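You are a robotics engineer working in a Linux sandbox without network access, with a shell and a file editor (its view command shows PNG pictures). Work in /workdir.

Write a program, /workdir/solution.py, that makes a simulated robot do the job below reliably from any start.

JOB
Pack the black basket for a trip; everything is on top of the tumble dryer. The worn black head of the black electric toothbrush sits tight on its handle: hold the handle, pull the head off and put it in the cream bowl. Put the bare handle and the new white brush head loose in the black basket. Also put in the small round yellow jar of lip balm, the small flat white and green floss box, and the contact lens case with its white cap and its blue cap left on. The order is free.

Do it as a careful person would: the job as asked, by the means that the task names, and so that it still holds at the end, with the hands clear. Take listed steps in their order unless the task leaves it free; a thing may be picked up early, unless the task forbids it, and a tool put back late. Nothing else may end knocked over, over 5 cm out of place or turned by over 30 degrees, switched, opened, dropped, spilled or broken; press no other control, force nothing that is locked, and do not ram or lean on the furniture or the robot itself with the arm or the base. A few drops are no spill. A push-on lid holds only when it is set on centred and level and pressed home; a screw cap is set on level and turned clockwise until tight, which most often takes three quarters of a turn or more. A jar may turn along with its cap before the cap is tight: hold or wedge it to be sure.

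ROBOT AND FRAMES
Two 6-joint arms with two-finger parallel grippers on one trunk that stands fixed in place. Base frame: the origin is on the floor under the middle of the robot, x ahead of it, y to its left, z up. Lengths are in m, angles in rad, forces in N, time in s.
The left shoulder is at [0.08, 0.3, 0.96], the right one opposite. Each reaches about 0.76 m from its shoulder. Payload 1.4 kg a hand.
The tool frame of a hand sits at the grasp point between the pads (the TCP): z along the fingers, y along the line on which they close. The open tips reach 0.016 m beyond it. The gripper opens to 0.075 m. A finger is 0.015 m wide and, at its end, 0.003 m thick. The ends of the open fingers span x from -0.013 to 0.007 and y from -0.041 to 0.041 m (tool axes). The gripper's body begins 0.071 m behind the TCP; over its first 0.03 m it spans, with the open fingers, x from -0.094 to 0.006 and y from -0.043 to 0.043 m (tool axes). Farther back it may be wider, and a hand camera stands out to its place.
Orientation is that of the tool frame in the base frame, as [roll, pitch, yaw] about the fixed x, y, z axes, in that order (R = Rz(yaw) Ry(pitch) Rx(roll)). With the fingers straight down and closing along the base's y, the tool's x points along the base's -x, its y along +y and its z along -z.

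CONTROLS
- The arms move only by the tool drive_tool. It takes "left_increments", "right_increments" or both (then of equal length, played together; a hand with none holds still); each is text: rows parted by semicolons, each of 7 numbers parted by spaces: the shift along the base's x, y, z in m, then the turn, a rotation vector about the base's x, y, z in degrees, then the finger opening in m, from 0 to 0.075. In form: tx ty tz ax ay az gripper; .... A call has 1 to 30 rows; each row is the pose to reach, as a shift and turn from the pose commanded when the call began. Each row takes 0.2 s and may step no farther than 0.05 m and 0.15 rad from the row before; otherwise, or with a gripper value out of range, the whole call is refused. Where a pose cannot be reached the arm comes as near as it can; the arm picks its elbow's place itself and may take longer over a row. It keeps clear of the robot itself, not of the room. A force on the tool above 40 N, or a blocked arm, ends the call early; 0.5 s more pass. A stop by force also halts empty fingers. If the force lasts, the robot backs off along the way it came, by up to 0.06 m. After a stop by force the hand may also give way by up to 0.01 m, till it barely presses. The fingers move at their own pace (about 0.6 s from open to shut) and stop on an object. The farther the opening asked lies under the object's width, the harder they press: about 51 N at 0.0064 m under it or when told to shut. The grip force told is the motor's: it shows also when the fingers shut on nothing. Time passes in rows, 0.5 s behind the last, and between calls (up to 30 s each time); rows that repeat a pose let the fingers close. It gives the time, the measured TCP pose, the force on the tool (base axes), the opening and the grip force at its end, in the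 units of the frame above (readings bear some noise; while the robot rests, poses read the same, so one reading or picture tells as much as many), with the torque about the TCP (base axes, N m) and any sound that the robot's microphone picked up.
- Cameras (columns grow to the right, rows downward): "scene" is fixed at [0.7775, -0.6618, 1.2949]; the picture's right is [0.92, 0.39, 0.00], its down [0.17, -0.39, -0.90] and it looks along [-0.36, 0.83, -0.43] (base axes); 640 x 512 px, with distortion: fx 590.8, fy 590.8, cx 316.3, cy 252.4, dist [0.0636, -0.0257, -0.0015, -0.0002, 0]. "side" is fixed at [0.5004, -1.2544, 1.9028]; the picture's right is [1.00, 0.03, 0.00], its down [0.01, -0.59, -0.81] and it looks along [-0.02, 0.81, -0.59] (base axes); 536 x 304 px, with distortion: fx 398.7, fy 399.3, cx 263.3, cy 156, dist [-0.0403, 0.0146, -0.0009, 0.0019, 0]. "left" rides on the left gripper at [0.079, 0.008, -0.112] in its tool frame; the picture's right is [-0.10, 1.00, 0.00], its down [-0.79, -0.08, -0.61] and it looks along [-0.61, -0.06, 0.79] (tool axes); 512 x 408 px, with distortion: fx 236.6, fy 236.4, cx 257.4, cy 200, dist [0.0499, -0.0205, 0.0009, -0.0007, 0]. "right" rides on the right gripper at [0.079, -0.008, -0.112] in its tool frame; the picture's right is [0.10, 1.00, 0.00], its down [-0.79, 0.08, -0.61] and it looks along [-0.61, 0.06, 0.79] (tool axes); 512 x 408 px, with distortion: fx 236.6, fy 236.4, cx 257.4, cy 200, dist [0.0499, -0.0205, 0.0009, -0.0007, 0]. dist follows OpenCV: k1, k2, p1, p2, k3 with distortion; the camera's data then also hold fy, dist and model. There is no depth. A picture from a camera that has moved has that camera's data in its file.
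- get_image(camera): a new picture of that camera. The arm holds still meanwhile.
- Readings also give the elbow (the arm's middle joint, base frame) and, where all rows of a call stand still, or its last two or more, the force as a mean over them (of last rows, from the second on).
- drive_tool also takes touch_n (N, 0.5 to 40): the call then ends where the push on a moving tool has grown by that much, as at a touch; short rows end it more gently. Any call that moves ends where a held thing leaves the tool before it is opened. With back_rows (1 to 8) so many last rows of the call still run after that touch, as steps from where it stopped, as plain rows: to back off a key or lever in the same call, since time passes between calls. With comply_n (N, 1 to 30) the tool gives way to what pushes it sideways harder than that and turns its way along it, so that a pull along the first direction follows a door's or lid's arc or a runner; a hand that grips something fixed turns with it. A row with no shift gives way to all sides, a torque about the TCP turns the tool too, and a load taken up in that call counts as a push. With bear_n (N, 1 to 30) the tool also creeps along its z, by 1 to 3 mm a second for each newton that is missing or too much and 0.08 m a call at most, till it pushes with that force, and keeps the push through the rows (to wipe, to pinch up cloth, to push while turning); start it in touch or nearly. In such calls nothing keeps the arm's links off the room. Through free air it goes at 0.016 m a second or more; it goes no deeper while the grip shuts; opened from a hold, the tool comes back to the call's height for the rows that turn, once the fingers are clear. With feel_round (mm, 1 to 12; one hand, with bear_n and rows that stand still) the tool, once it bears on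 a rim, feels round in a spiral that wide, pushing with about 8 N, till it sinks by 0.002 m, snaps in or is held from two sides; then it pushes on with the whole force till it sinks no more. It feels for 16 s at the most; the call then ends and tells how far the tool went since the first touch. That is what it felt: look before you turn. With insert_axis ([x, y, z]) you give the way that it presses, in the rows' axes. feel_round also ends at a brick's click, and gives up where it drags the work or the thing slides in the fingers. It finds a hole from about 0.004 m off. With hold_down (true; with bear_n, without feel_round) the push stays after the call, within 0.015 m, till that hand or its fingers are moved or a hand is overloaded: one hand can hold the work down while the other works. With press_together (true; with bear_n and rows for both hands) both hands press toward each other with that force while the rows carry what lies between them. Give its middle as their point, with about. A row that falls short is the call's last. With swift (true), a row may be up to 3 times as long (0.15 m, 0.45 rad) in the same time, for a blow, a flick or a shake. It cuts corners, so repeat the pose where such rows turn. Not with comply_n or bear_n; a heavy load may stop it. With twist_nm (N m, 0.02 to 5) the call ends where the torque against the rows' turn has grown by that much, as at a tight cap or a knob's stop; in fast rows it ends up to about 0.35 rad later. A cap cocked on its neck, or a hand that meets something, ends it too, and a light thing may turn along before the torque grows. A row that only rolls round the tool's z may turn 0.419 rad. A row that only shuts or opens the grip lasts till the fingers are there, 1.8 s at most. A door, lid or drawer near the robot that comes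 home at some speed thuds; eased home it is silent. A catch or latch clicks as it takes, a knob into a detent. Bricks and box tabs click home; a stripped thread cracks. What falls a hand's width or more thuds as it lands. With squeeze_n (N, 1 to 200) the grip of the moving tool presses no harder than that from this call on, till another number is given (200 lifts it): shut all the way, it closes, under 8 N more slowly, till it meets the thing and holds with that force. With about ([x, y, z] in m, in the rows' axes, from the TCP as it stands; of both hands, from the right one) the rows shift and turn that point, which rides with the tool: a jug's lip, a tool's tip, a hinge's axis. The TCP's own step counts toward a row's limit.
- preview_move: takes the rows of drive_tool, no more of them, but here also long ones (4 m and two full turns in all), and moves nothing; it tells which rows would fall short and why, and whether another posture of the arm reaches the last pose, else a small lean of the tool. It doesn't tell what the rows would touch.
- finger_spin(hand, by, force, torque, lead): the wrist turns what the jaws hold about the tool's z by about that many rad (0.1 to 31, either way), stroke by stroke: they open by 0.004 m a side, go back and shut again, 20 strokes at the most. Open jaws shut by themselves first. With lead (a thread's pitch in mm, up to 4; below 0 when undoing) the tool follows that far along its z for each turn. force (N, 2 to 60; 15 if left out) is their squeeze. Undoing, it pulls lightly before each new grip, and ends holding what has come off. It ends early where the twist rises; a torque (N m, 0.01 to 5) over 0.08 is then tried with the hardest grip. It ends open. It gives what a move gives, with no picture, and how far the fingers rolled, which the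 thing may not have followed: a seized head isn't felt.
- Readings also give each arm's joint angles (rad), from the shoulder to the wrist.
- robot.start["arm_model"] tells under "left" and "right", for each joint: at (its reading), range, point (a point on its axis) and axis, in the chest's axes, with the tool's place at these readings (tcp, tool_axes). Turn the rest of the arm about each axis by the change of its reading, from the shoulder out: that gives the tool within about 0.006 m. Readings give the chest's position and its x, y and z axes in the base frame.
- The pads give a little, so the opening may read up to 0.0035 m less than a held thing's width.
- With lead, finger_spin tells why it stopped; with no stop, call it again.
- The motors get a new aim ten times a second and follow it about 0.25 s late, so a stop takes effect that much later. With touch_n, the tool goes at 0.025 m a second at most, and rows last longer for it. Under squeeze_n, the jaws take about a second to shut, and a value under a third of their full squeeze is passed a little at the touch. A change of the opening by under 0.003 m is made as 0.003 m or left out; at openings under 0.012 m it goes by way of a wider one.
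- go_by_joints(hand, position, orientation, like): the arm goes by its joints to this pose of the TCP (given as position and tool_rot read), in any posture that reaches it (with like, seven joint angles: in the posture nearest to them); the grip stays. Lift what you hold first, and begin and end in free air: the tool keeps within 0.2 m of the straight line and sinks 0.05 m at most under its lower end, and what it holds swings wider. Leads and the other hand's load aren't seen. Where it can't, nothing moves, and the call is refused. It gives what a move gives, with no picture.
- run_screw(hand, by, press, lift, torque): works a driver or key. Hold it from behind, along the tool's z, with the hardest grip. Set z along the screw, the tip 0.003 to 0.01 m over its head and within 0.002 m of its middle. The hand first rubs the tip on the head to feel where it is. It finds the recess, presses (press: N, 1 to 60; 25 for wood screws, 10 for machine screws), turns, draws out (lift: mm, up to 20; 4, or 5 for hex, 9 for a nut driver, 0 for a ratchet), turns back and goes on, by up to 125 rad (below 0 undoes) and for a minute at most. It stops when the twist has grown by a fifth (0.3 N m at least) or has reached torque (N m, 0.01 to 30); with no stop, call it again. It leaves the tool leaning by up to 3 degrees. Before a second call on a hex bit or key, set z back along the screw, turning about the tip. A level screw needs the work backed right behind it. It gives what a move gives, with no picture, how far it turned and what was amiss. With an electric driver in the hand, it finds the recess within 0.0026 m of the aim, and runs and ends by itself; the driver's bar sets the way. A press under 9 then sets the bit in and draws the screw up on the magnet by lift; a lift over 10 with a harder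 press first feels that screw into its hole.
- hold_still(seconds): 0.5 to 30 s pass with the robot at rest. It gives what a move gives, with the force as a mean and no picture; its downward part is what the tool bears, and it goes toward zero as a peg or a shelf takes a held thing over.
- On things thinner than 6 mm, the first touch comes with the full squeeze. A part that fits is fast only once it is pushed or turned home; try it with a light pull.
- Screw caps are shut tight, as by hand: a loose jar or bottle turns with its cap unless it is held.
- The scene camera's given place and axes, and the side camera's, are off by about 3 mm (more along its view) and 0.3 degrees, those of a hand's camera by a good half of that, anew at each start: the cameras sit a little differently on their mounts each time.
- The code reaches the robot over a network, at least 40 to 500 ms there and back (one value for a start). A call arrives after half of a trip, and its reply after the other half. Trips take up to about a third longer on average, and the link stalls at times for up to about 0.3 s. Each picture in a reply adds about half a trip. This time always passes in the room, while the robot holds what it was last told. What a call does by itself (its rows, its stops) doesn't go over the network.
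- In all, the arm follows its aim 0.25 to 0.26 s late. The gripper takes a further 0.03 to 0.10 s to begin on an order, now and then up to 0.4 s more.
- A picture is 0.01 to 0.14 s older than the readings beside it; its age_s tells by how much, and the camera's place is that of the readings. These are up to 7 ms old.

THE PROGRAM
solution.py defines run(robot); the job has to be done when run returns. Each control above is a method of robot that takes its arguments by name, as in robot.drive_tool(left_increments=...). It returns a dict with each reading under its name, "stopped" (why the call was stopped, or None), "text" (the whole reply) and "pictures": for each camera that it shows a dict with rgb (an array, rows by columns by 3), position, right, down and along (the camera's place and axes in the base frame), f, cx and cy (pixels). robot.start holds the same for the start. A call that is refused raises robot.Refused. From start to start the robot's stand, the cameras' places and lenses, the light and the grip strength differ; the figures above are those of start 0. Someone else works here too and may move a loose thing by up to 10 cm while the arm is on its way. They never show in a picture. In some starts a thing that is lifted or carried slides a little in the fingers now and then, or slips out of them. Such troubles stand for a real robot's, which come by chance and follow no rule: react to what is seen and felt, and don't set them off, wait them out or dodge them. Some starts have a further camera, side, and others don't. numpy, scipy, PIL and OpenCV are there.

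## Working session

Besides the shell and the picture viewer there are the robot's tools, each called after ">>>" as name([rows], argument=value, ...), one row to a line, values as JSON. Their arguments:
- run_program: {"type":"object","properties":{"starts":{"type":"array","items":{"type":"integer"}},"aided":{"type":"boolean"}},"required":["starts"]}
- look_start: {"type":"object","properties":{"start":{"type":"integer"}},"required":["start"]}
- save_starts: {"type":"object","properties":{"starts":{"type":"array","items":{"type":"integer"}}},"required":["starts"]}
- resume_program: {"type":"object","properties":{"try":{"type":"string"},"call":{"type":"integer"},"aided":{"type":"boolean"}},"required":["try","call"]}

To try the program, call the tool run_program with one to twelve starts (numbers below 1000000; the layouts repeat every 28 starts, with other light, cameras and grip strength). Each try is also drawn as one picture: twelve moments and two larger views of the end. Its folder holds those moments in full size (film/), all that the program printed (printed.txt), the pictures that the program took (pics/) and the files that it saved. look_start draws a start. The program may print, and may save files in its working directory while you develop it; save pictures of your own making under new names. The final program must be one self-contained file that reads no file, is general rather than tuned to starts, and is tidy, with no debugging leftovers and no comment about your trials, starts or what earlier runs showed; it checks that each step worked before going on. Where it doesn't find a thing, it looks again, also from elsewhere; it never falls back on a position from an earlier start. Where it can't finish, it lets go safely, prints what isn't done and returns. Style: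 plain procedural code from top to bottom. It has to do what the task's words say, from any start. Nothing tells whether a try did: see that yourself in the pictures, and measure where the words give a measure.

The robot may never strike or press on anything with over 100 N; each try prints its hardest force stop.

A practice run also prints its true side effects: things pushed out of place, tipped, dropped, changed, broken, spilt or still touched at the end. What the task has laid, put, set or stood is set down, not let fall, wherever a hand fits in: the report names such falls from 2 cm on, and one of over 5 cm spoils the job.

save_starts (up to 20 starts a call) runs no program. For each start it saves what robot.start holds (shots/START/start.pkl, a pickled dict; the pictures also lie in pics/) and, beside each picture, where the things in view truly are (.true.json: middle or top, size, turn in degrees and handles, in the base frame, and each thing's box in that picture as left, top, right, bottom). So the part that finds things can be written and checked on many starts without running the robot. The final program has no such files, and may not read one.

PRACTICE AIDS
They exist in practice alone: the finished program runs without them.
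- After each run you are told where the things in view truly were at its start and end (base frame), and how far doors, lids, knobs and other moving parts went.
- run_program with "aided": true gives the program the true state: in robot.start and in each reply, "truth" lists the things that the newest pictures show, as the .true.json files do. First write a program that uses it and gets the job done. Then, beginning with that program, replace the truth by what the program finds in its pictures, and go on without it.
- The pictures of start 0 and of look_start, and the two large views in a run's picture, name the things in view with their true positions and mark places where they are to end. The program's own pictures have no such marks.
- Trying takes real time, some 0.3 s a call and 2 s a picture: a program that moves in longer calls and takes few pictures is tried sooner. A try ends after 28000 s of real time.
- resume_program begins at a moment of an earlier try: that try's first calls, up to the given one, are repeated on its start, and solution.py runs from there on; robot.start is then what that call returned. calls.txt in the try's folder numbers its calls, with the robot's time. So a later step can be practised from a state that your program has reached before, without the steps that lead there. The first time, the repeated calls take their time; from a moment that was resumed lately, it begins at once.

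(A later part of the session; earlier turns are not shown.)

```bash
cd /workdir && cat src/4_plans.py
```

```text
# ---------------------------------------------------------------- planning

def middle_of(name):
    return np.array([THINGS[name].get("middle", 0), 0, THINGS[name]["size"][3] / 2])


def finger_tips(gap):
    return np.array(combinations([-0.008, 0.007], [-gap / 2, gap / 2], [0.016])).T


def open_for(width):
    return min(width + 0.026, FULL_OPEN)


def release_gap(hand):
    return max(finger_gap(hand) + 0.008, 0.018)


def grasp_on(name, option, yaw, pitch, roll, aside=0.0):
    """Tool poses, in a resting thing's frame, that have the finger tips on the top at both sides of it."""
    axes = turn("z", option[1] * DEG + yaw) @ shift(0, aside) @ pointing(0.0, pitch, roll)
    height = -(axes[..., 2, :3] @ finger_tips(open_for(option[3])).T).min(-1)
    middle = middle_of(name)[2]
    return shift(option[0], 0, middle) @ axes @ shift(0, 0, (height - middle) / axes[..., 2, 2])


def hover_over(grasp):
    return grasp @ shift(0, 0, -0.055)


def grasp_merit(hand, grasps, width, things):
    """How well grasps, and the ways to them, suit the arm and keep clear of other things."""
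    poses = np.array([grasps, grasps @ shift(0, 0, -0.028), hover_over(grasps)])
    room = inverse(hand, poses[::2])[1].min(0)
    free = np.zeros(len(grasps))
    usable = room > min(-0.05, np.median(room))
    free[usable] = clearance(poses[:, usable], hand_points(open_for(width)), things).min(0)
    return -(0.1 * shortfall(room, 0.15) + shortfall(room, 0.02) + shortfall(free, 0.02) + 8 * shortfall(free, 0.004))


def grips_for(hand, name):
    """The grips that let this hand go on with the thing."""
    grips = THINGS[name]["grips"]
    if name == "toothbrush":
        return [option for option in grips if option[1] == PULL_GRIPS[hand][1]]
    vessel = state["places"][GOALS[name][0]]
    over = shift(*vessel[:2, 3], top() + 0.05) @ pointing(bearing(hand, vessel), 40 * DEG)
    return grips if inverse(hand, over)[1] > 0 else []


def plan_grasp(hand, name, option):
    """The merit and the tool's pose, in the thing's frame, of the best grasp with one of its grips."""
    _, _, leeway, width, best_pitch = option

    def merit(yaw, pitch, roll, aside):
        grasps = state["places"][name] @ grasp_on(name, option, yaw, pitch, roll, aside)
        return (grasp_merit(hand, grasps, width, obstacles(name)) - 0.3 * width
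                - 0.05 * (pitch - best_pitch * DEG) ** 2 - 0.06 * np.abs(roll) - 2 * np.abs(aside))

    values, value = best_of(merit, [-leeway * DEG, -30 * DEG, -15 * DEG, -0.008],
                            [leeway * DEG, 40 * DEG, 15 * DEG, 0.008], 90, 7)
    return value, grasp_on(name, option, *values)


def best_grasp(name, options):
    """Of pairs of a hand and a grip, the best one's merit, grasp, width and hand."""
    plans = [(*plan_grasp(hand, name, option), option[3], hand) for hand, option in options]
    return max(plans, key=lambda plan: plan[0], default=(-np.inf, None, None, None))


def way_into(hand, vessel, poses, lean, back):
    """The poses from over a vessel's rim down to these; the hand leans out more, and stands back, at the top."""
    rim = top() + THINGS[vessel]["size"][3]
    points = np.concatenate([finger_tips(finger_gap(hand)), load_points(hand)])
    rise = shortfall(lowest(leaned_out(hand, poses, lean), points) + top(), rim + 0.018)
    way = bearing(hand, poses)
    return np.array([shift(-share * back * np.cos(way), -share * back * np.sin(way), share * rise)
                     @ leaned_out(hand, poses, share * lean) for share in (1, 0.7, 0.45, 0.2, 0)])


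def contents(vessel):
    return {name: pose for name, pose in state["packed"].items() if GOALS[name][0] == vessel}


def settled(name, pose):
    """Where a thing let go at this pose in its vessel comes to lie: on the floor or on what is there."""
    x, y, _ = moved(pose, middle_of(name)[None])[0]
    poses = shift(x, y, span(FLOOR, 0.05, 0.002)) @ turn("z", heading(pose))
    free = clearance(poses, np.concatenate([thing_points(name), [middle_of(name)]]), contents(GOALS[name][0]))
    return poses[np.argmax(free > -0.004)]


def plan_placing(hand, vessel):
    """The merit and the poses, in the vessel's frame, of the way that sets the hand's load down best in it."""
    name, pose_in_hand = state["held"][hand]
    place = state["places"][vessel]
    length, width, _, _, taper = THINGS[vessel]["size"]
    load, fingers = load_points(hand), hand_points(release_gap(hand))
    centre = moved(pose_in_hand, middle_of(name)[None])[0]
    packed = {other: place @ pose for other, pose in contents(vessel).items()}
    aim = np.array(GOALS[name][1:])

    def ways(x, y, height, yaw, pitch, roll, lean, back):
        axes = pointing(bearing(hand, place) + yaw, pitch, roll) @ shift(*-centre)
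        poses = shift(*(place @ shift(x, y, 0))[..., :3, 3].T) @ axes
        poses = shift(0, 0, FLOOR + height - lowest(poses, load)) @ poses
        return way_into(hand, vessel, poses, lean, back)

    def merit(*values):
        poses = ways(*values)
        room = inverse(hand, poses[::2])[1].min(0)
        rest = poses[-1] @ pose_in_hand
        fall = moved(poses[-1], centre[None])[:, 0, 2] - top() - FLOOR - middle_of(name)[2]
        tilt = np.arccos(np.clip(rest[:, 2, 2], -1, 1)) if name in COLOURED else np.abs(np.arcsin(rest[:, 2, 0]))
        cost = (fall + 2 * shortfall(0.014, fall) + 0.02 * tilt + 0.3 * shortfall(0.45, tilt)
                + 0.04 * shortfall(room, 0.15) + shortfall(room, 0.03)
                + 0.4 * np.linalg.norm(np.transpose(values[:2]) - aim, axis=1) + 0.005 * values[6]
                + 8 * shortfall(distance_to(vessel, place, moved(poses[-1], load), "inside").min(1), 0.002)
                + 8 * shortfall(clearance(poses[-1], fingers[::6], {vessel: place}, "hollow"), 0.002))
        hopeful = cost < np.percentile(cost, 40)
        poses = poses[:, hopeful]
        free = np.minimum(clearance(poses, fingers, obstacles(), "hollow"),
                          clearance(poses, load, obstacles(), "hollow") + 0.003).min(0)
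        free = np.minimum(free, lowest(poses[-1], fingers) - FLOOR + 0.008)
        loose = clearance(poses[-2:], np.concatenate([load, fingers]), packed).min(0)
        cost[hopeful] += (3 * shortfall(free, 0.008) + 8 * shortfall(free, 0.004)
                          + shortfall(loose, 0.004) + 4 * shortfall(loose, 0))
        return np.where(hopeful, -cost, -1 - cost)

    reach = np.array([length, width]) - taper - WALL - THINGS[name]["size"][1]
    low = np.r_[-reach, 0.002, np.array([-115, -10, -35, 0]) * DEG, 0]
    high = np.r_[reach, 0.045, np.array([115, 45, 35, 25]) * DEG, 0.035]
    values, value = best_of(merit, low, high, 750, 10)
    log("plan", name, hand, "merit", value, values[:3], (values[3:7] / DEG).round(), values[7])  #D
    return value, inv(place) @ ways(*values[:, None])[:, 0]


def room_to_roll(name, places, things):
    """The merit of places on the top: a thing there has room at both its sides and is far from the edges."""
    lane = np.array([places @ shift(0, aside) for aside in (-0.07, -0.035, 0, 0.035, 0.07)])
    cramp = shortfall(clearance(lane, thing_points(name), things), FAR)
    return -2 * cramp[2] - cramp.mean(0) - shortfall(over_top(moved(lane, thing_points(name))), 0.015).max(-1).mean(0)


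def plan_rest(hand):
    """A free place on the top where the hand can lay its load down."""
    name, pose = state["held"][hand]
    now = tool_pose(hand) @ pose

    def merit(x, y, spin):
        places = on_top(x, y, heading(now) + spin)
        return (grasp_merit(hand, places @ inv(pose), finger_gap(hand), obstacles())
                + room_to_roll(name, places, obstacles())
                - 0.15 * np.hypot(x - now[0, 3], y - now[1, 3]) - 0.002 * np.abs(spin))

    near, far = state["known top"]
    x, y, spin = best_of(merit, np.r_[near, -np.pi], np.r_[far, np.pi])[0]
    return on_top(x, y, heading(now) + spin)


def rolled(angle):
    """Turns the toothbrush's frame about its long axis."""
    return shift(0, 0, HANDLE_AXIS) @ turn("x", angle) @ shift(0, 0, -HANDLE_AXIS)


def plan_handover(giver):
    """Where to hold the toothbrush up, and the other hand's grasp in its frame, a third of a turn round it."""
    taker = other_hand(giver)
    along, way, _, _, pitch = grips_for(taker, "toothbrush")[0]
    grasps = {giver: inv(state["held"][giver][1]),
              taker: rolled((way / 90 - 1) * 115 * DEG) @ shift(along, 0, HANDLE_AXIS) @ pointing(way * DEG, pitch * DEG)}

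    def place(x, y, height, yaw, roll):
        return shift(0, 0, height) @ on_top(x, y, yaw) @ rolled(roll)

    def merit(*values):
        places = place(*values)
        cost = 0.2 * values[2] + 0.3 * shortfall(drop_margin("toothbrush", places[:, :3, 3]), 0.04)
        bodies = [(places, thing_points("toothbrush"))]
        for hand, grasp in grasps.items():
            poses = np.array([places @ grasp, places @ hover_over(grasp)])
            room = inverse(hand, poses)[1].min(0)
            cost += 0.1 * shortfall(room, 0.25) + shortfall(room, 0.05)
            bodies += [(pose, hand_points(FULL_OPEN)) for pose in poses]
        hopeful = cost < np.percentile(cost, 25)
        for poses, points in bodies:
            sunk = shift(0, 0, -0.015) @ poses[hopeful]
            cost[hopeful] += 3 * shortfall(np.minimum(clearance(sunk, points, obstacles()), lowest(sunk, points)), FAR)
        return np.where(hopeful, -cost, -1 - cost)

    near, far = state["known top"]
    values, value = best_of(merit, np.r_[near, 0.05, np.array([-150, -130]) * DEG],
                            np.r_[far, 0.22, np.array([0, 130]) * DEG], 900, 10)
    log("handover plan", value, values[:3], (values[3:] / DEG).round())  #D
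    return place(*values), grasps[taker]


def plan_pull(carrier):
    """Where to lay the toothbrush, each hand's grasp in its frame and each hand's signed share of the pull."""
    things = obstacles()
    near, far = state["known top"]
    bodies = {"left": moved(shift(HEAD_ON_HANDLE), thing_points("worn head")), "right": thing_points("handle")}

    def plan(x, y, yaw, share, left_pitch, right_pitch, roll):
        grasps = {"left": grasp_on("toothbrush", PULL_GRIPS["left"], 0.0, left_pitch, 0.0),
                  "right": grasp_on("toothbrush", PULL_GRIPS["right"], 0.0, right_pitch, roll)}
        return on_top(x, y, yaw), grasps, {"left": -share, "right": 1 - share}

    def merit(*values):
        places, grasps, shares = plan(*values)
        free = clearance(places, thing_points("toothbrush"), things)
        cost = (shortfall(free, 0.025) + 8 * shortfall(free, 0.01) + 0.06 * np.abs(values[6])
                + 0.5 * shortfall(over_top(places[:, :3, 3]), 0.04)
                + 0.5 * shortfall(0.3, np.linalg.norm(places[:, :2, 3] - things["bowl"][:2, 3], axis=1)))
        strokes = {hand: np.array([places @ shift(part * PULL * shares[hand], 0, 0.015) for part in (0, 0.3, 0.6, 1)])
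                   for hand in HANDS}
        for hand, pitch in zip(HANDS, values[4:6]):
            inside = over_top(moved(strokes[hand], bodies[hand]).mean(-2))
            cost += (0.05 * (pitch - PULL_GRIPS[hand][4] * DEG) ** 2 + 0.5 * shortfall(inside, 0.01).mean(0)
                     + 0.2 * shortfall(inverse(hand, strokes[hand] @ grasps[hand])[1].min(0), 0.15))
        hopeful = cost < np.percentile(cost, 25)
        for hand in HANDS:
            grasp, stroke, width = grasps[hand][hopeful], strokes[hand][:, hopeful], PULL_GRIPS[hand][3]
            free = np.minimum(clearance(stroke @ grasp, hand_points(width), things),
                              clearance(stroke, bodies[hand], things)).min(0)
            cost[hopeful] += (shortfall(free, 0.025) + 8 * shortfall(free, 0.018)
                              - grasp_merit(hand, places[hopeful] @ grasp, width + 0.015, things))
        spacing = apart(inv(grasps["left"][hopeful]) @ grasps["right"][hopeful], hand_points(0.04), hand_points(0.03))
        cost[hopeful] += (shortfall(spacing, 0.03) + 8 * shortfall(spacing, 0.015)
                          - grasp_merit(carrier, places[hopeful] @ inv(state["held"][carrier][1]), 0.027, things))
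        return np.where(hopeful, -cost, -1 - cost)

    values, value = best_of(merit, np.r_[near - 0.01, -0.75 * np.pi, 0, np.array([15, 10, -10]) * DEG],
                            np.r_[far, 0, 1, np.array([40, 40, 10]) * DEG], 1500, 10)
    log("pull plan", value, values[:2], (values[[2, 4, 5, 6]] / DEG).round(), values[3])  #D
    return plan(*values)
```

```bash
cd /workdir && cat src/5_task.py; cat dev/build.py dev/harness.py dev/ev.sh
```

```text
# ---------------------------------------------------------------- looking about

# x, y, z, yaw and pitch of the left hand; the right hand takes their mirror images.
VIEWPOINTS = [(0.33, 0.27, 1.04, -15, 33), (0.42, 0.22, 1.01, -45, 28), (0.44, 0.24, 1.0, 0, 35),
              (0.35, 0.12, 1.04, -10, 18), (0.36, 0.30, 1.0, 5, 10), (0.5, 0.16, 1.0, -20, 38),
              (0.3, 0.1, 1.02, -30, 5)]
PARKING = (0.33, 0.36, 1.02, 0, 15)


def mirrored(hand, x, y, z, yaw, pitch):
    side = 1 if hand == "left" else -1
    return shift(x, side * y, z) @ pointing(side * yaw * DEG, pitch * DEG)


def view_onto(hand, pose):
    """A pose from which the hand's camera looks steeply at this place."""
    way = bearing(hand, pose)
    return shift(*pose[:2, 3], top() + 0.145) @ turn("z", way) @ shift(-0.085) @ pointing(0.0, 12 * DEG)


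def park(hand):
    """Takes an empty hand out of the other one's way."""
    goal = mirrored(hand, *PARKING)
    if not holds(hand) and np.linalg.norm(difference(tool_pose(hand), goal)[:3]) > 0.04:
        travel(hand, goal)


def look(hand, sought=()):
    """Takes a picture and brings the places of the things in it up to date."""
    view = make_view(hand, state["robot"].get_image(camera=hand)["pictures"][hand])
    if sight_basket(view):
        view["seen"].append("basket")
    for name in state["resting"]:
        known = state["places"].get(name)
        share = 0 if known is None else in_sight(view, name, known)
        pose = spot(view, name, known) if share > 0.3 else None
        if pose is None and (known is None or name in sought or share > 0.9):
            pose = spot(view, name)
        if pose is not None:
            state["places"][name] = pose
            view["seen"].append(name)
    log("look", hand, errors(view))  #D
    return view


def search(name, hands):
    """Looks for a thing, first where it was last; tells whether it showed on the top."""
    last = state["places"].get(name, state["lost"].get(name))
    hands = sorted(hands, key=lambda hand: 0 if last is None else np.abs(bearing(hand, last)))
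    tour = [(hand, mirrored(hand, *viewpoint)) for hand in hands for viewpoint in VIEWPOINTS]
    if last is not None:
        tour.insert(0, (hands[0], view_onto(hands[0], last)))
    for hand, viewpoint in tour:
        park(other_hand(hand))
        if not holds(hand):
            state["gaps"][hand] = FULL_OPEN
        travel(hand, viewpoint)
        view = look(hand, [name])
        if name in view["seen"]:
            return True
        if name in state["lost"] and shows_inside(view, name):
            state["resting"].remove(name)
            state["packed"][name] = shift(*GOALS[name][1:], FLOOR)
            return False
    return False


def empty_hands():
    return [hand for hand in HANDS if not holds(hand)]


def holder_of(name):
    return next((hand for hand in HANDS if holds(hand) and state["held"][hand][0] == name), None)


def find(name):
    return name in state["places"] or search(name, empty_hands())


def look_round():
    for hand in HANDS:
        for viewpoint in VIEWPOINTS[:3]:
            travel(hand, mirrored(hand, *viewpoint))
            look(hand)
        park(hand)


def survey():
    """Finds the things on the top, and with the basket the errors of both arms; tells whether the basket showed."""
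    play({hand: between(state["commanded"][hand], shift(0, 0, 0.1) @ state["commanded"][hand], ROW_STEP)
          for hand in HANDS})
    look_round()
    if not find("basket"):
        return False
    for name in state["resting"]:
        if name != "mug":
            find(name)
    points = np.concatenate([moved(pose, thing_points(name))[:, :2] for name, pose in state["places"].items()])
    state["known top"] = points.min(0), points.max(0)
    return True


def has_moved(name, earlier):
    """Whether a thing's place is now clearly another one; a round thing keeps its earlier heading."""
    if not THINGS[name]["period"]:
        state["places"][name] = on_top(*state["places"][name][:2, 3], heading(earlier))
    return np.abs(difference(earlier, state["places"][name]) / np.repeat([0.013, 0.17], 3)).max() > 1


# ---------------------------------------------------------------- taking and setting down

def grip(hand, name, path, width):
    """Brings the open fingers along a path, down to the top, and shuts them; tells whether they have the thing."""
    clear = approach(hand, path[:-1])
    slack = max(pressing(hand), 0) if clear else 0
    if clear:
        approach(hand, [shift(0, 0, -0.004) @ path[-1]])
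    height = lowest(tool_pose(hand), finger_tips(finger_gap(hand)))
    log("down", clear, height, "miss", difference(tool_pose(hand), path[-1])[:3], state["reading"][hand + "_contact_force"], "press", pressing(hand))  #D
    nudge(hand, np.r_[0, 0, max(pressing(hand) - slack, 0) + 0.001, 0, 0, 0])
    if height < 0.007:
        peek(hand)  #D
        set_gap(hand, 0, squeeze_n=200 if name in ("toothbrush", "handle") else 20)
        state["widths"][hand] = finger_gap(hand)
        log("gap", finger_gap(hand), state["reading"][hand + "_finger_force"])  #D
        if abs(finger_gap(hand) - width) < 0.007:
            return True
    back_off(hand, open_for(width))
    return False


def back_off(hand, gap):
    """Opens the fingers and draws them back from what lies between them."""
    set_gap(hand, gap)
    nudge(hand, np.r_[-0.05 * tool_pose(hand)[:3, 2] + [0, 0, 0.01], 0, 0, 0], 0.012)


def close_on(hand, name, grasp, width, confirmed):
    """Goes over a resting thing, looks at it again and grips it; tells whether the fingers have it.

    Unless its place is confirmed in another way, a thing that does not show is left to be searched for.
    """
    place = state["places"][name]
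    log("grasp", name, hand, place @ grasp)  #D
    state["gaps"][hand] = open_for(width)
    if not travel(hand, hover_over(place @ grasp)):
        return False
    if name not in look(hand, [name])["seen"] and not confirmed:
        state["lost"][name] = state["places"].pop(name)
        return False
    if has_moved(name, place):
        return False
    return grip(hand, name, [state["places"][name] @ grasp @ shift(0, 0, back) for back in (-0.03, -0.012, 0)], width)


def in_hand(hand, name, place):
    """The pose, in the tool's frame, of a thing that lay at this place when the fingers shut on it."""
    tool = shift(0, 0, -lowest(tool_pose(hand), finger_tips(finger_gap(hand)))) @ tool_pose(hand)
    pose = inv(tool) @ place
    along = inv(pose)[0, 3] if THINGS[name]["size"][0] > 0.03 else 0
    pose[1, 3] -= moved(pose, np.array([[along, 0, middle_of(name)[2]]]))[0, 1]
    return pose


def note_load(hand, name):
    state["resting"].remove(name)
    state["held"][hand] = (name, in_hand(hand, name, state["places"].pop(name)))


def draw_clear(hand, name):
    """Slides a gripped thing sideways to where it has more room, and lets go of it."""
    place = state["places"][name]
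    asides = span(-0.07, 0.07, 0.01)
    options = place @ shift(0, asides)
    merits = room_to_roll(name, options, obstacles(name)) - 0.05 * np.abs(asides)
    state["places"][name] = options[merits.argmax()]
    start, change = tool_pose(hand), state["places"][name][:3, 3] - place[:3, 3]
    approach(hand, [shift(*share * change + [0, 0, rise]) @ start for share, rise in ((0.3, 0.004), (1, 0.004), (1, 0))])
    back_off(hand, finger_gap(hand) + 0.026)


def pick(name):
    """Takes a thing from the top with the hand that suits it best; gives that hand, or None.

    A long thing that has rolled against something is first drawn clear by one end.
    """
    missed_at = None
    for _ in range(6):
        if not find(name):
            break
        confirmed = missed_at is not None and not has_moved(name, missed_at)
        plan = best_grasp(name, [(hand, option) for hand in empty_hands() for option in grips_for(hand, name)])
        ends = THINGS[name].get("ends", []) if plan[0] < CRAMPED else []
        by_end = best_grasp(name, [(hand, option) for hand in empty_hands() for option in ends])
        cramped = by_end[0] > plan[0] + 0.03
        merit, grasp, width, hand = by_end if cramped else plan
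        log("pick", name, plan[0], by_end[0])  #D
        if merit < HOPELESS:
            break
        park(other_hand(hand))
        gripped = close_on(hand, name, grasp, width, confirmed)
        missed_at = None if name in state["places"] else state["lost"][name]
        if gripped and cramped:
            draw_clear(hand, name)
        elif gripped:
            note_load(hand, name)
            return hand
    return None


def set_down(hand, place):
    """Lays the hand's load on the top at this place, still between the fingers; tells whether it got there."""
    name, pose = state["held"][hand]
    goal = place @ inv(pose)
    if not travel(hand, shift(0, 0, 0.025) @ goal):
        return False
    approach(hand, [shift(0, 0, 0.01) @ goal, goal, shift(0, 0, -0.003) @ goal])
    log("set down", name, inv(state["places"]["basket"]) @ place, difference(tool_pose(hand), goal)[:3], pressing(hand))  #D
    if not holds(hand):
        return False
    nudge(hand, difference(state["commanded"][hand], read_pose(hand)))
    peek(hand)  #D
    place = tool_pose(hand) @ state["held"].pop(hand)[1]
    state["places"][name] = on_top(*place[:2, 3], heading(place))
    state["resting"].append(name)
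    return True


def shift_grip(hand, name, grasp, width):
    """Takes a new grip on a thing just set down; the fingers stay at its sides, so that it cannot roll away."""
    set_gap(hand, finger_gap(hand) + 0.016)
    start, goal = tool_pose(hand), state["places"][name] @ grasp
    path = [shift(0, 0, 0.005) @ displaced(start, share * difference(start, goal)) for share in (0.3, 1)]
    return grip(hand, name, path + [goal], width)


def put_away(hand):
    """Sets the hand's load down in its vessel."""
    if not holds(hand):
        return
    name = state["held"][hand][0]
    vessel = GOALS[name][0]
    confirmed = False
    park(other_hand(hand))
    for _ in range(5):
        if not holds(hand):
            return
        merit, way = plan_placing(hand, vessel)
        place = state["places"][vessel]
        if not travel(hand, place @ way[0]):
            continue
        if vessel not in look(hand, [vessel])["seen"] and not confirmed:
            log("NOVESSEL")  #D
            confirmed = search(vessel, [hand])
            continue
        if has_moved(vessel, place):
            continue
        path = state["places"][vessel] @ way
        arrived = approach(hand, list(path) + [path[-1]])
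        log("placed", arrived, inv(state["places"][vessel]) @ tool_pose(hand), "miss", difference(tool_pose(hand), path[-1])[:3], state["reading"][hand + "_contact_force"], pressing(hand))  #D
        peek(hand)  #D
        if holds(hand) and lowest(tool_pose(hand), load_points(hand)) < 0.04:
            nudge(hand, np.r_[0, 0, max(pressing(hand) - 0.004, 0), 0, 0, 0])
            pose = inv(state["places"][vessel]) @ tool_pose(hand) @ state["held"].pop(hand)[1]
            set_gap(hand, release_gap(hand))
            state["packed"][name] = settled(name, pose)
        approach(hand, [pose for pose in path[::-1] if pose[2, 3] > tool_pose(hand)[2, 3] + 0.005])
        peek(hand)  #D


def let_go(hand):
    """Lays a load that cannot be put away on a free part of the top, and draws the hand away."""
    if not holds(hand):
        return
    if not set_down(hand, plan_rest(hand)) and holds(hand):
        height = lowest(tool_pose(hand), load_points(hand))
        approach(hand, between(tool_pose(hand), shift(0, 0, -height) @ tool_pose(hand), 0.015))
        note_loss(hand)
    back_off(hand, FULL_OPEN)


def pack(name):
    """Brings a thing into its vessel, also after it has slipped or been moved."""
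    for _ in range(5):
        hand = None if name in state["packed"] else holder_of(name) or pick(name)
        if hand is None:
            return
        put_away(hand)
        let_go(hand)


# ---------------------------------------------------------------- the toothbrush

def between_fingers(pose):
    """The toothbrush's pose in the tool's frame, once the fingers have centred it and lined it up."""
    middle = middle_of("toothbrush")
    x, _, z = moved(pose, middle[None])[0]
    lean = np.arctan2(-pose[2, 0], pose[0, 0])
    return shift(x, 0, z) @ turn("y", lean) @ turn("x", np.pi * (pose[0, 0] > 0)) @ shift(*-middle)


def hand_over(giver):
    """Passes the toothbrush to the other hand, so that it is never laid on the power button on its underside."""
    taker, pose = other_hand(giver), state["held"][giver][1]
    place, grasp = plan_handover(giver)
    state["gaps"][taker] = 0.06
    if not travel(giver, place @ inv(pose)) or not travel(taker, hover_over(tool_pose(giver) @ pose @ grasp)):
        return
    approach(taker, [tool_pose(giver) @ pose @ grasp @ shift(0, 0, back) for back in (-0.025, -0.008, 0)])
    peek(taker)  #D
    set_gap(taker, 0, squeeze_n=200)
    state["widths"][taker] = finger_gap(taker)
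    log("handover gap", finger_gap(taker))  #D
    empty = taker
    if holds(giver) and abs(finger_gap(taker) - state["widths"][giver]) < 0.005:
        state["held"] = {taker: ("toothbrush", between_fingers(inv(tool_pose(taker)) @ tool_pose(giver) @ pose))}
        empty = giver
    back_off(empty, 0.055)
    park(empty)


def pull(shares):
    """Draws the two hands apart along the toothbrush that both grip; tells whether its head came off."""
    place = state["places"]["toothbrush"]
    parts = {"left": ("worn head", place @ shift(HEAD_ON_HANDLE, 0, HANDLE_AXIS - HEAD_AXIS)), "right": ("handle", place)}
    poses = {hand: in_hand(hand, *parts[hand]) for hand in HANDS}
    before = dict(state["commanded"])
    play({hand: between(before[hand], shift(0, 0, 0.015) @ before[hand], 0.008) for hand in HANDS})
    start = strained = {hand: tool_pose(hand) for hand in HANDS}
    off = False
    for _ in range(14):
        if not off:
            strained = {hand: tool_pose(hand) for hand in HANDS}
        play({hand: between(pose, shift(*0.02 * shares[hand] * place[:3, 0]) @ pose, 0.005)
              for hand, pose in state["commanded"].items()})
        left, right = (difference(start[hand], tool_pose(hand))[:3] @ place[:3, 0] for hand in HANDS)
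        gripping = all(finger_gap(hand) > 0.6 * state["widths"][hand] for hand in HANDS)
        off = off or "pop" in state["reading"]["text"] or (gripping and right - left > 0.06)
        log("pull", *[(inv(place)[:3, :3] @ difference(start[hand], tool_pose(hand)).reshape(2, 3).T).T.ravel().round(3) for hand in HANDS], *[finger_gap(hand) for hand in HANDS], "pop" in state["reading"]["text"])  #D
        if not gripping or (off and right - left > 0.04):
            break
    if not off:
        play({hand: between(state["commanded"][hand], before[hand], 0.01) for hand in HANDS})
        return False
    del state["places"]["toothbrush"]
    state["resting"].remove("toothbrush")
    for hand in HANDS:
        give = difference(start[hand], strained[hand])[3:] @ start[hand][:3, 1]
        state["held"][hand] = (parts[hand][0], turn("y", -give) @ poses[hand])
    return True


def take_apart():
    """Holds the toothbrush's handle and pulls its head off; tells whether the head came off."""
    for _ in range(4):
        giver = pick("toothbrush")
        if giver is None:
            return False
        hand_over(giver)
        carrier = holder_of("toothbrush")
        if carrier is None:
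            continue
        place, grasps, shares = plan_pull(carrier)
        if not set_down(carrier, place):
            let_go(carrier)
            continue
        if not shift_grip(carrier, "toothbrush", grasps[carrier], PULL_GRIPS[carrier][3]):
            continue
        helper = other_hand(carrier)
        if any(close_on(helper, "toothbrush", grasps[helper], PULL_GRIPS[helper][3], True) for _ in range(3)):
            if pull(shares):
                return True
            back_off(helper, open_for(PULL_GRIPS[helper][3]))
        back_off(carrier, FULL_OPEN)
    return False


def level_handle():
    """The pull turns the handle between the fingers; a new grip on the top makes it level again."""
    if holds("right") and set_down("right", plan_rest("right")):
        option = THINGS["handle"]["grips"][0]
        if shift_grip("right", "handle", plan_grasp("right", "handle", option)[1], option[3]):
            note_load("right", "handle")


# ---------------------------------------------------------------- the job

def check_packed():
    """Looks over the top again and packs what still shows there."""
    names = [name for name in GOALS if name in state["packed"] or name in state["lost"] and name in state["resting"]]
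    state["resting"] += [name for name in names if name not in state["resting"]]
    look_round()
    state["resting"] = [name for name in state["resting"] if name in state["places"]]
    for name in names:
        if name in state["places"]:
            log("STILL OUT", name, state["places"][name])  #D
            state["packed"].pop(name, None)
            pack(name)


def do_job():
    if not survey():
        return
    for name in ("floss", "lip balm", "lens case", "new head"):
        pack(name)
    if find("bowl") and take_apart():
        put_away("left")
        let_go("left")
        park("left")
        level_handle()
        pack("handle")
        pack("worn head")
    check_packed()


def run(robot):
    begin(robot)
    try:
        do_job()
    except robot.Refused as refusal:
        print("A call was refused:", refusal)
    for hand in HANDS:
        let_go(hand)
        park(hand)
    for name, (vessel, _, _) in GOALS.items():
        if name not in state["packed"]:
            print(f"Not done: the {name} is not known to be in the {vessel}.")
    log("packed", list(state["packed"]))  #D
import glob,sys
files=sorted(glob.glob('/workdir/src/[0-9]_*.py'))
src=''.join(open(f).read() for f in files)
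mode=sys.argv[1] if len(sys.argv)>1 else 'dev'
if mode=='final':
    src=''.join(l for l in src.splitlines(True) if not l.rstrip().endswith('#D')).rstrip()+'\n'
else:
    if mode!='dev': src+=open(mode).read()
    src+=open('/workdir/dev/harness.py').read()
compile(src,'solution.py','exec')
open('/workdir/solution.py','w').write(src)
print(len(src.splitlines()),'lines')


# ---- development harness
import pickle as _pk, time as _tm, traceback as _tb
_LOG = []
_OUT = []
def _fmt(v):
    if isinstance(v, (float, np.floating)): return f"{v:.4g}" if abs(v) > 1 else f"{v:.4f}"
    if isinstance(v, np.ndarray):
        if v.shape == (4, 4):
            R = v[:3, :3]
            return f"<{v[0,3]:.3f},{v[1,3]:.3f},{v[2,3]:.3f}|{np.degrees(np.arctan2(-R[0,1],R[1,1])):.0f},{np.degrees(np.arctan2(-R[2,0],-R[2,2])):.0f},{np.degrees(np.arcsin(R[2,1])):.0f}>" if R[2,2] < 0.3 else f"({v[0,3]:.3f},{v[1,3]:.3f},{v[2,3]:.3f}|{np.degrees(heading(v)):.0f},t{np.degrees(np.arccos(min(R[2,2],1))):.0f})"
        return np.array2string(v.round(4), separator=',', suppress_small=True, max_line_width=300).replace(' ', '')
    return str(v)
def log(*a):
    _OUT.append(f"[{len(_LOG)} t{state['reading'].get('time',0):.0f}] " + " ".join(map(_fmt, a)))
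class _Wrap:
    def __init__(s, r): s.r = r; s.start = r.start; s.Refused = r.Refused; s.truth = r.start.get('truth')
    def __getattr__(s, n):
        f = getattr(s.r, n)
        def g(**k):
            o = f(**k)
            snap = {key: _pk.loads(_pk.dumps(state[key])) for key in state if key not in ('robot', 'trace', 'views')}
            _LOG.append((n, k, o, snap))
            if o.get('stopped'): log('STOP', o['stopped'][11:75])
            if 'heard' in o['text']: log('HEARD', [l for l in o['text'].splitlines() if 'heard' in l][0])
            if 'out of reach' in o['text'] or 'fell short' in o['text']: log('SHORT', [l for l in o['text'].splitlines() if 'out of reach' in l or 'fell short' in l][0][:120])
            if 'truth' in o: s.truth = o['truth']
            return o
        return g
def truth(name):
    return next((t for t in state['robot'].truth or [] if t['name'] == name and 'centre' in t), None)
_run = run
def run(robot):
    t0 = _tm.process_time()
    try:
        _run(_Wrap(robot))
    except Exception:
        print(_tb.format_exc()[-900:]); _OUT.append(_tb.format_exc())
    _OUT.append(f"cpu {_tm.process_time()-t0:.0f}")
    open('log.txt', 'w').write("\n".join(_OUT) + "\n")
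    _pk.dump((robot.start, _LOG), open('log.pkl', 'wb'))
_NAMES = {'basket': ('black brush basket', 0), 'bowl': ('lather bowl', 0), 'mug': ('tooth mug', 0), 'lip balm': ('lip balm jar', 0), 'floss': ('sealed floss box', 90), 'toothbrush': ('electric toothbrush', 90), 'handle': ('electric toothbrush', 90), 'new head': ('new brush head', 180), 'worn head': ('worn brush head', 90), 'lens case': ('contact lens case', 0)}
def errors(view):
    o = ''
    for n in view['seen']:
        t = truth(_NAMES[n][0]); P = state['places'][n]
        o += f" |{n[:5]}"
        if t: o += f" {(P[0,3]-t['centre'][0])*1e3:.0f},{(P[1,3]-t['centre'][1])*1e3:.0f}" + (f",{(np.degrees(heading(P))-t['yaw']-_NAMES[n][1]+180)%360-180:.0f}" if THINGS[n]['period'] else '')
    for h, (n, g) in state['held'].items():
        t = truth(_NAMES[n][0]); P = tool_pose(h) @ g @ shift(0, 0, middle_of(n)[2])
        if t: o += f" ||held {n[:5]} {(P[0,3]-t['centre'][0])*1e3:.0f},{(P[1,3]-t['centre'][1])*1e3:.0f},{(P[2,3]-t['centre'][2])*1e3:.0f} y{(np.degrees(heading(P))-t['yaw']-_NAMES[n][1]+180)%360-180:.0f} t{np.degrees(np.arccos(min(P[2,2],1))):.0f}/{t['tilt']} foot{t['foot_top_z'][0]}"
    return o

def peek(hand):
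    state['robot'].get_image(camera=hand)
    log('peek', hand, errors(dict(seen=[n for n in state['places'] if n in ('basket', 'bowl')])))
#!/bin/bash
grep -E "STOP|LOST|Error|NOVESSEL|STILL|placed False|click|thud|SHORT|DROP" /workdir/runs/$1*/log.txt | cut -c15-190 | sed 's/\/log.txt//; s/_start/s/'
```

```bash
cd /workdir && python dev/build.py
```

```text
1687 lines
```

>>> run_program(starts=[27,32,33,34,35], aided=true)

```text
start 27: the program ran to its end; ended at 328 s after 226 calls; force stops 0; side effects: none; picture: runs/020_start27/film.png
truly, at the start (base frame, m): electric toothbrush middle [0.506, 0.22, 0.866], turned -90.0 degrees; black brush basket top [0.48, 0.08, 0.853], turned 0.0 degrees; lip balm jar middle [0.54, -0.03, 0.863], turned -90.0 degrees; sealed floss box middle [0.47, 0.32, 0.858], turned -90.0 degrees; contact lens case middle [0.45, -0.04, 0.856], turned 0.0 degrees; new brush head middle [0.519, -0.131, 0.856], turned 0.0 degrees; worn brush head middle [0.389, 0.22, 0.865], turned -90.0 degrees; tumble dryer water tank middle [0.378, 0.308, 0.768], slid to 0.0 (shut 0.0, open 0.2); lather bowl middle [0.6, 0.32, 0.873], turned -90.0 degrees; tumble dryer start button middle [0.304, -0.135, 0.76], slid to -0.0 (shut 0.0, open 0.002); tumble dryer program dial middle [0.296, 0.125, 0.776], turned to 0.0 degrees (shut 0.0, open 315.0); black brush basket middle [0.48, 0.08, 0.895], turned 0.0 degrees; white lens case cap middle [0.434, -0.04, 0.86], turned 0.0 degrees; blue lens case cap middle [0.466, -0.04, 0.86], turned 0.0 degrees; blue hand towel middle [0.581, 0.585, 0.858], its own corners [[0.428, 0.484, 0.855], [0.728, 0.484, 0.854], [0.729, 0.492, 0.863], [0.431, 0.493, 0.864]], 58% lying open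; tooth mug middle [0.7, -0.1, 0.898], turned -90.0 degrees
truly, at the end (base frame, m): electric toothbrush middle [0.467, 0.085, 0.889], turned 98.0 degrees; black brush basket top [0.478, 0.08, 0.853], turned 0.0 degrees; lip balm jar middle [0.527, 0.087, 0.867], turned -85.0 degrees; sealed floss box middle [0.445, 0.071, 0.862], turned -178.0 degrees; new brush head middle [0.446, 0.113, 0.87], turned -91.0 degrees; tumble dryer water tank middle [0.378, 0.308, 0.768], slid to 0.0 (shut 0.0, open 0.2); worn brush head middle [0.603, 0.34, 0.882], turned -102.0 degrees; lather bowl middle [0.599, 0.32, 0.873], turned -93.0 degrees; tumble dryer program dial middle [0.296, 0.125, 0.776], turned to 0.0 degrees (shut 0.0, open 315.0); blue lens case cap middle [0.495, 0.104, 0.864], turned 82.0 degrees; black brush basket middle [0.478, 0.08, 0.895], turned 0.0 degrees; tumble dryer start button middle [0.304, -0.135, 0.76], slid to -0.0 (shut 0.0, open 0.002); white lens case cap middle [0.491, 0.072, 0.864], turned 82.0 degrees; blue hand towel middle [0.581, 0.585, 0.858], its own corners [[0.428, 0.484, 0.855], [0.728, 0.484, 0.854], [0.729, 0.492, 0.863], [0.431, 0.493, 0.864]], 58% lying open
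truly, parts that move: tumble dryer water tank slides from 0 (shut) to 200 (open) mm: 0 at the start, 0 to 0 on the way, 0 at the end; tumble dryer start button slides from 0 (shut) to 2 (open) mm: -0 at the start, -0 to -0 on the way, -0 at the end; tumble dryer program dial turns from 0 (shut) to 315 (open) degrees: 0 at the start, 0 to 0 on the way, 0 at the end; tumble dryer power button slides from 0 (shut) to 2 (open) mm: -0 at the start, -0 to -0 on the way, -0 at the end; toothbrush power button slides from 0 (shut) to 3 (open) mm: -0 at the start, -0 to -0 on the way, -0 at the end; tumble dryer door turns from 0 (shut) to 130 (open) degrees: 0 at the start, 0 to 0 on the way, 0 at the end; washing machine program dial turns from 0 (shut) to 315 (open) degrees: 0 at the start, 0 to 0 on the way, 0 at the end

start 32: the program ran to its end; ended at 366 s after 221 calls; force stops 0; side effects: none; picture: runs/020_start32/film.png
truly, at the start (base frame, m): electric toothbrush middle [0.506, 0.22, 0.866], turned -90.0 degrees; black brush basket top [0.48, 0.08, 0.853], turned 0.0 degrees; lip balm jar middle [0.54, -0.03, 0.863], turned -90.0 degrees; sealed floss box middle [0.47, 0.32, 0.858], turned -90.0 degrees; contact lens case middle [0.45, -0.04, 0.856], turned 0.0 degrees; new brush head middle [0.519, -0.131, 0.856], turned 0.0 degrees; worn brush head middle [0.389, 0.22, 0.865], turned -90.0 degrees; tumble dryer water tank middle [0.378, 0.308, 0.768], slid to 0.0 (shut 0.0, open 0.2); lather bowl middle [0.6, 0.32, 0.873], turned -90.0 degrees; tumble dryer start button middle [0.304, -0.135, 0.76], slid to -0.0 (shut 0.0, open 0.002); tumble dryer program dial middle [0.296, 0.125, 0.776], turned to 0.0 degrees (shut 0.0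, open 315.0); washing machine start button middle [0.324, 0.495, 0.76], slid to -0.0 (shut 0.0, open 0.002); black brush basket middle [0.48, 0.08, 0.895], turned 0.0 degrees; white lens case cap middle [0.434, -0.04, 0.86], turned 0.0 degrees; blue lens case cap middle [0.466, -0.04, 0.86], turned 0.0 degrees; tumble dryer power button middle [0.304, -0.03, 0.76], slid to -0.0 (shut 0.0, open 0.002)
truly, at the end (base frame, m): electric toothbrush middle [0.481, 0.091, 0.89], turned 126.0 degrees; lip balm jar middle [0.528, 0.094, 0.867], turned -75.0 degrees; sealed floss box middle [0.443, 0.076, 0.862], turned 180.0 degrees; new brush head middle [0.454, 0.112, 0.871], turned -104.0 degrees; tumble dryer water tank middle [0.378, 0.308, 0.768], slid to 0.0 (shut 0.0, open 0.2); lather bowl middle [0.605, 0.318, 0.873], turned -84.0 degrees; worn brush head middle [0.619, 0.313, 0.881], turned 168.0 degrees; tumble dryer start button middle [0.304, -0.135, 0.76], slid to -0.0 (shut 0.0, open 0.002); tumble dryer program dial middle [0.296, 0.125, 0.776], turned to 0.0 degrees (shut 0.0, open 315.0); blue lens case cap middle [0.49, 0.1, 0.864], turned 89.0 degrees; black brush basket middle [0.479, 0.08, 0.895], turned 0.0 degrees; white lens case cap middle [0.49, 0.068, 0.864], turned 89.0 degrees; blue hand towel middle [0.581, 0.585, 0.858], its own corners [[0.428, 0.484, 0.855], [0.728, 0.484, 0.854], [0.729, 0.492, 0.863], [0.431, 0.493, 0.864]], 58% lying open; tumble dryer power button middle [0.304, -0.03, 0.76], slid to -0.0 (shut 0.0, open 0.002)
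truly, parts that move: tumble dryer water tank slides from 0 (shut) to 200 (open) mm: 0 at the start, 0 to 0 on the way, 0 at the end; tumble dryer start button slides from 0 (shut) to 2 (open) mm: -0 at the start, -0 to -0 on the way, -0 at the end; tumble dryer program dial turns from 0 (shut) to 315 (open) degrees: 0 at the start, 0 to 0 on the way, 0 at the end; washing machine start button slides from 0 (shut) to 2 (open) mm: -0 at the start, -0 to -0 on the way, -0 at the end; tumble dryer power button slides from 0 (shut) to 2 (open) mm: -0 at the start, -0 to -0 on the way, -0 at the end; toothbrush power button slides from 0 (shut) to 3 (open) mm: -0 at the start, -0 to -0 on the way, -0 at the end

start 33: the program ran to its end; ended at 350 s after 231 calls; force stops 0; side effects: none; picture: runs/020_start33/film.png
truly, at the start (base frame, m): electric toothbrush middle [0.506, 0.17, 0.866], turned -90.0 degrees; black brush basket top [0.48, 0.03, 0.853], turned 0.0 degrees; lip balm jar middle [0.54, -0.08, 0.863], turned -90.0 degrees; sealed floss box middle [0.47, 0.27, 0.858], turned -90.0 degrees; contact lens case middle [0.45, -0.09, 0.856], turned 0.0 degrees; new brush head middle [0.519, -0.181, 0.856], turned 0.0 degrees; tumble dryer water tank middle [0.378, 0.258, 0.768], slid to 0.0 (shut 0.0, open 0.2); worn brush head middle [0.389, 0.17, 0.865], turned -90.0 degrees; washing machine start button middle [0.324, 0.445, 0.76], slid to -0.0 (shut 0.0, open 0.002); lather bowl middle [0.6, 0.27, 0.873], turned -90.0 degrees; white lens case cap middle [0.434, -0.09, 0.86], turned 0.0 degrees; blue lens case cap middle [0.466, -0.09, 0.86], turned 0.0 degrees; tumble dryer program dial middle [0.296, 0.075, 0.776], turned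 to 0.0 degrees (shut 0.0, open 315.0); black brush basket middle [0.48, 0.03, 0.895], turned 0.0 degrees; blue hand towel middle [0.581, 0.535, 0.858], its own corners [[0.428, 0.434, 0.855], [0.728, 0.434, 0.854], [0.729, 0.442, 0.863], [0.431, 0.443, 0.864]], 58% lying open; tooth mug middle [0.7, -0.15, 0.898], turned -90.0 degrees
truly, at the end (base frame, m): electric toothbrush middle [0.485, 0.028, 0.884], turned 81.0 degrees; black brush basket top [0.479, 0.029, 0.853], turned 0.0 degrees; lip balm jar middle [0.536, 0.051, 0.867], turned -83.0 degrees; sealed floss box middle [0.439, 0.022, 0.862], turned 179.0 degrees; new brush head middle [0.456, 0.061, 0.87], turned -87.0 degrees; tumble dryer water tank middle [0.378, 0.258, 0.768], slid to 0.0 (shut 0.0, open 0.2); tumble dryer start button middle [0.304, -0.185, 0.76], slid to -0.0 (shut 0.0, open 0.002); lather bowl middle [0.6, 0.271, 0.873], turned -93.0 degrees; worn brush head middle [0.608, 0.277, 0.881], turned -175.0 degrees; blue hand towel middle [0.581, 0.535, 0.858], its own corners [[0.428, 0.434, 0.855], [0.728, 0.434, 0.854], [0.729, 0.442, 0.863], [0.431, 0.443, 0.864]], 58% lying open; tumble dryer power button middle [0.304, -0.08, 0.76], slid to -0.0 (shut 0.0, open 0.002); tumble dryer program dial middle [0.296, 0.075, 0.776], turned to 0.0 degrees (shut 0.0, open 315.0); blue lens case cap middle [0.489, 0.046, 0.864], turned 84.0 degrees; black brush basket middle [0.479, 0.029, 0.895], turned 0.0 degrees; white lens case cap middle [0.486, 0.015, 0.864], turned 84.0 degrees; tooth mug middle [0.7, -0.15, 0.898], turned -90.0 degrees
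truly, parts that move: tumble dryer water tank slides from 0 (shut) to 200 (open) mm: 0 at the start, 0 to 0 on the way, 0 at the end; washing machine start button slides from 0 (shut) to 2 (open) mm: -0 at the start, -0 to -0 on the way, -0 at the end; tumble dryer program dial turns from 0 (shut) to 315 (open) degrees: 0 at the start, 0 to 0 on the way, 0 at the end; washing machine program dial turns from 0 (shut) to 315 (open) degrees: 0 at the start, 0 to 0 on the way, 0 at the end; toothbrush power button slides from 0 (shut) to 3 (open) mm: -0 at the start, -0 to -0 on the way, -0 at the end; tumble dryer door turns from 0 (shut) to 130 (open) degrees: 0 at the start, 0 to 0 on the way, 0 at the end; tumble dryer start button slides from 0 (shut) to 2 (open) mm: -0 at the start, -0 to -0 on the way, -0 at the end; tumble dryer power button slides from 0 (shut) to 2 (open) mm: -0 at the start, -0 to -0 on the way, -0 at the end

start 34: the program ran to its end; ended at 363 s after 233 calls; force stops 0; side effects: none; picture: runs/020_start34/film.png
truly, at the start (base frame, m): electric toothbrush middle [0.556, 0.12, 0.866], turned -90.0 degrees; black brush basket top [0.53, -0.02, 0.853], turned 0.0 degrees; lip balm jar middle [0.59, -0.13, 0.863], turned -90.0 degrees; sealed floss box middle [0.52, 0.22, 0.858], turned -90.0 degrees; contact lens case middle [0.5, -0.14, 0.856], turned 0.0 degrees; new brush head middle [0.569, -0.231, 0.856], turned 0.0 degrees; tumble dryer start button middle [0.354, -0.235, 0.76], slid to -0.0 (shut 0.0, open 0.002); tumble dryer water tank middle [0.428, 0.208, 0.768], slid to 0.0 (shut 0.0, open 0.2); washing machine start button middle [0.374, 0.395, 0.76], slid to -0.0 (shut 0.0, open 0.002);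 worn brush head middle [0.439, 0.12, 0.865], turned -90.0 degrees; white lens case cap middle [0.484, -0.14, 0.86], turned 0.0 degrees; blue lens case cap middle [0.516, -0.14, 0.86], turned 0.0 degrees; tumble dryer power button middle [0.354, -0.13, 0.76], slid to -0.0 (shut 0.0, open 0.002); washing machine power button middle [0.374, 0.5, 0.76], slid to -0.0 (shut 0.0, open 0.002); lather bowl middle [0.65, 0.22, 0.873], turned -90.0 degrees; tumble dryer program dial middle [0.346, 0.025, 0.776], turned to 0.0 degrees (shut 0.0, open 315.0)
truly, at the end (base frame, m): electric toothbrush middle [0.539, -0.043, 0.89], turned 61.0 degrees; black brush basket top [0.53, -0.02, 0.853], turned -1.0 degrees; lip balm jar middle [0.576, -0.002, 0.867], turned 14.0 degrees; sealed floss box middle [0.513, -0.024, 0.862], turned -176.0 degrees; new brush head middle [0.501, -0.014, 0.887], turned 93.0 degrees; tumble dryer start button middle [0.354, -0.235, 0.76], slid to -0.0 (shut 0.0, open 0.002); tumble dryer power button middle [0.354, -0.13, 0.76], slid to -0.0 (shut 0.0, open 0.002); blue hand towel middle [0.631, 0.485, 0.858], its own corners [[0.478, 0.384, 0.855], [0.778, 0.384, 0.854], [0.779, 0.392, 0.863], [0.481, 0.393, 0.864]], 58% lying open; lather bowl middle [0.65, 0.22, 0.873], turned -90.0 degrees; worn brush head middle [0.657, 0.217, 0.88], turned 145.0 degrees; white lens case cap middle [0.496, -0.03, 0.88], turned 98.0 degrees; tumble dryer program dial middle [0.346, 0.025, 0.776], turned to 0.0 degrees (shut 0.0, open 315.0); blue lens case cap middle [0.491, 0.001, 0.88], turned 98.0 degrees; black brush basket middle [0.53, -0.02, 0.895], turned -1.0 degrees
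truly, parts that move: tumble dryer start button slides from 0 (shut) to 2 (open) mm: -0 at the start, -0 to -0 on the way, -0 at the end; tumble dryer water tank slides from 0 (shut) to 200 (open) mm: 0 at the start, 0 to 0 on the way, 0 at the end; washing machine start button slides from 0 (shut) to 2 (open) mm: -0 at the start, -0 to -0 on the way, -0 at the end; tumble dryer power button slides from 0 (shut) to 2 (open) mm: -0 at the start, -0 to -0 on the way, -0 at the end; washing machine power button slides from 0 (shut) to 2 (open) mm: -0 at the start, -0 to -0 on the way, -0 at the end; tumble dryer program dial turns from 0 (shut) to 315 (open) degrees: 0 at the start, 0 to 0 on the way, 0 at the end; toothbrush power button slides from 0 (shut) to 3 (open) mm: -0 at the start, -0 to -0 on the way, -0 at the end

start 35: the program ran to its end; ended at 338 s after 223 calls; force stops 0; side effects: none; picture: runs/020_start35/film.png
truly, at the start (base frame, m): electric toothbrush middle [0.506, 0.22, 0.866], turned -90.0 degrees; black brush basket top [0.48, 0.08, 0.853], turned 0.0 degrees; lip balm jar middle [0.54, -0.03, 0.863], turned -90.0 degrees; sealed floss box middle [0.47, 0.32, 0.858], turned -90.0 degrees; contact lens case middle [0.45, -0.04, 0.856], turned 0.0 degrees; new brush head middle [0.519, -0.131, 0.856], turned 0.0 degrees; worn brush head middle [0.389, 0.22, 0.865], turned -90.0 degrees; tumble dryer water tank middle [0.378, 0.308, 0.768], slid to 0.0 (shut 0.0, open 0.2); lather bowl middle [0.6, 0.32, 0.873], turned -90.0 degrees; tumble dryer start button middle [0.304, -0.135, 0.76], slid to -0.0 (shut 0.0, open 0.002); tumble dryer program dial middle [0.296, 0.125, 0.776], turned to 0.0 degrees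 (shut 0.0, open 315.0); black brush basket middle [0.48, 0.08, 0.895], turned 0.0 degrees; white lens case cap middle [0.434, -0.04, 0.86], turned 0.0 degrees; blue lens case cap middle [0.466, -0.04, 0.86], turned 0.0 degrees; blue hand towel middle [0.581, 0.585, 0.858], its own corners [[0.428, 0.484, 0.855], [0.728, 0.484, 0.854], [0.729, 0.492, 0.863], [0.431, 0.493, 0.864]], 58% lying open; tooth mug middle [0.7, -0.1, 0.898], turned -90.0 degrees
truly, at the end (base frame, m): electric toothbrush middle [0.469, 0.098, 0.889], turned 97.0 degrees; black brush basket top [0.48, 0.08, 0.853], turned 0.0 degrees; lip balm jar middle [0.524, 0.098, 0.867], turned -78.0 degrees; sealed floss box middle [0.445, 0.073, 0.862], turned -178.0 degrees; contact lens case middle [0.488, 0.08, 0.86], turned -90.0 degrees; new brush head middle [0.458, 0.113, 0.871], turned -104.0 degrees; tumble dryer water tank middle [0.378, 0.308, 0.768], slid to 0.0 (shut 0.0, open 0.2); worn brush head middle [0.605, 0.333, 0.883], turned -166.0 degrees; lather bowl middle [0.6, 0.321, 0.873], turned -93.0 degrees; tumble dryer program dial middle [0.296, 0.125, 0.776], turned to 0.0 degrees (shut 0.0, open 315.0); tumble dryer start button middle [0.304, -0.135, 0.76], slid to -0.0 (shut 0.0, open 0.002); white lens case cap middle [0.488, 0.096, 0.864], turned -90.0 degrees; black brush basket middle [0.48, 0.08, 0.895], turned 0.0 degrees; blue lens case cap middle [0.488, 0.064, 0.864], turned -90.0 degrees; blue hand towel middle [0.581, 0.585, 0.858], its own corners [[0.428, 0.484, 0.855], [0.728, 0.484, 0.854], [0.729, 0.492, 0.863], [0.431, 0.493, 0.864]], 58% lying open; tumble dryer power button middle [0.304, -0.03, 0.76], slid to -0.0 (shut 0.0, open 0.002)
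truly, parts that move: tumble dryer water tank slides from 0 (shut) to 200 (open) mm: 0 at the start, 0 to 0 on the way, 0 at the end; tumble dryer start button slides from 0 (shut) to 2 (open) mm: -0 at the start, -0 to -0 on the way, -0 at the end; tumble dryer program dial turns from 0 (shut) to 315 (open) degrees: 0 at the start, 0 to 0 on the way, 0 at the end; tumble dryer power button slides from 0 (shut) to 2 (open) mm: -0 at the start, -0 to -0 on the way, -0 at the end; toothbrush power button slides from 0 (shut) to 3 (open) mm: -0 at the start, -0 to -0 on the way, -0 at the end; tumble dryer door turns from 0 (shut) to 130 (open) degrees: 0 at the start, 0 to 0 on the way, 0 at the end
```

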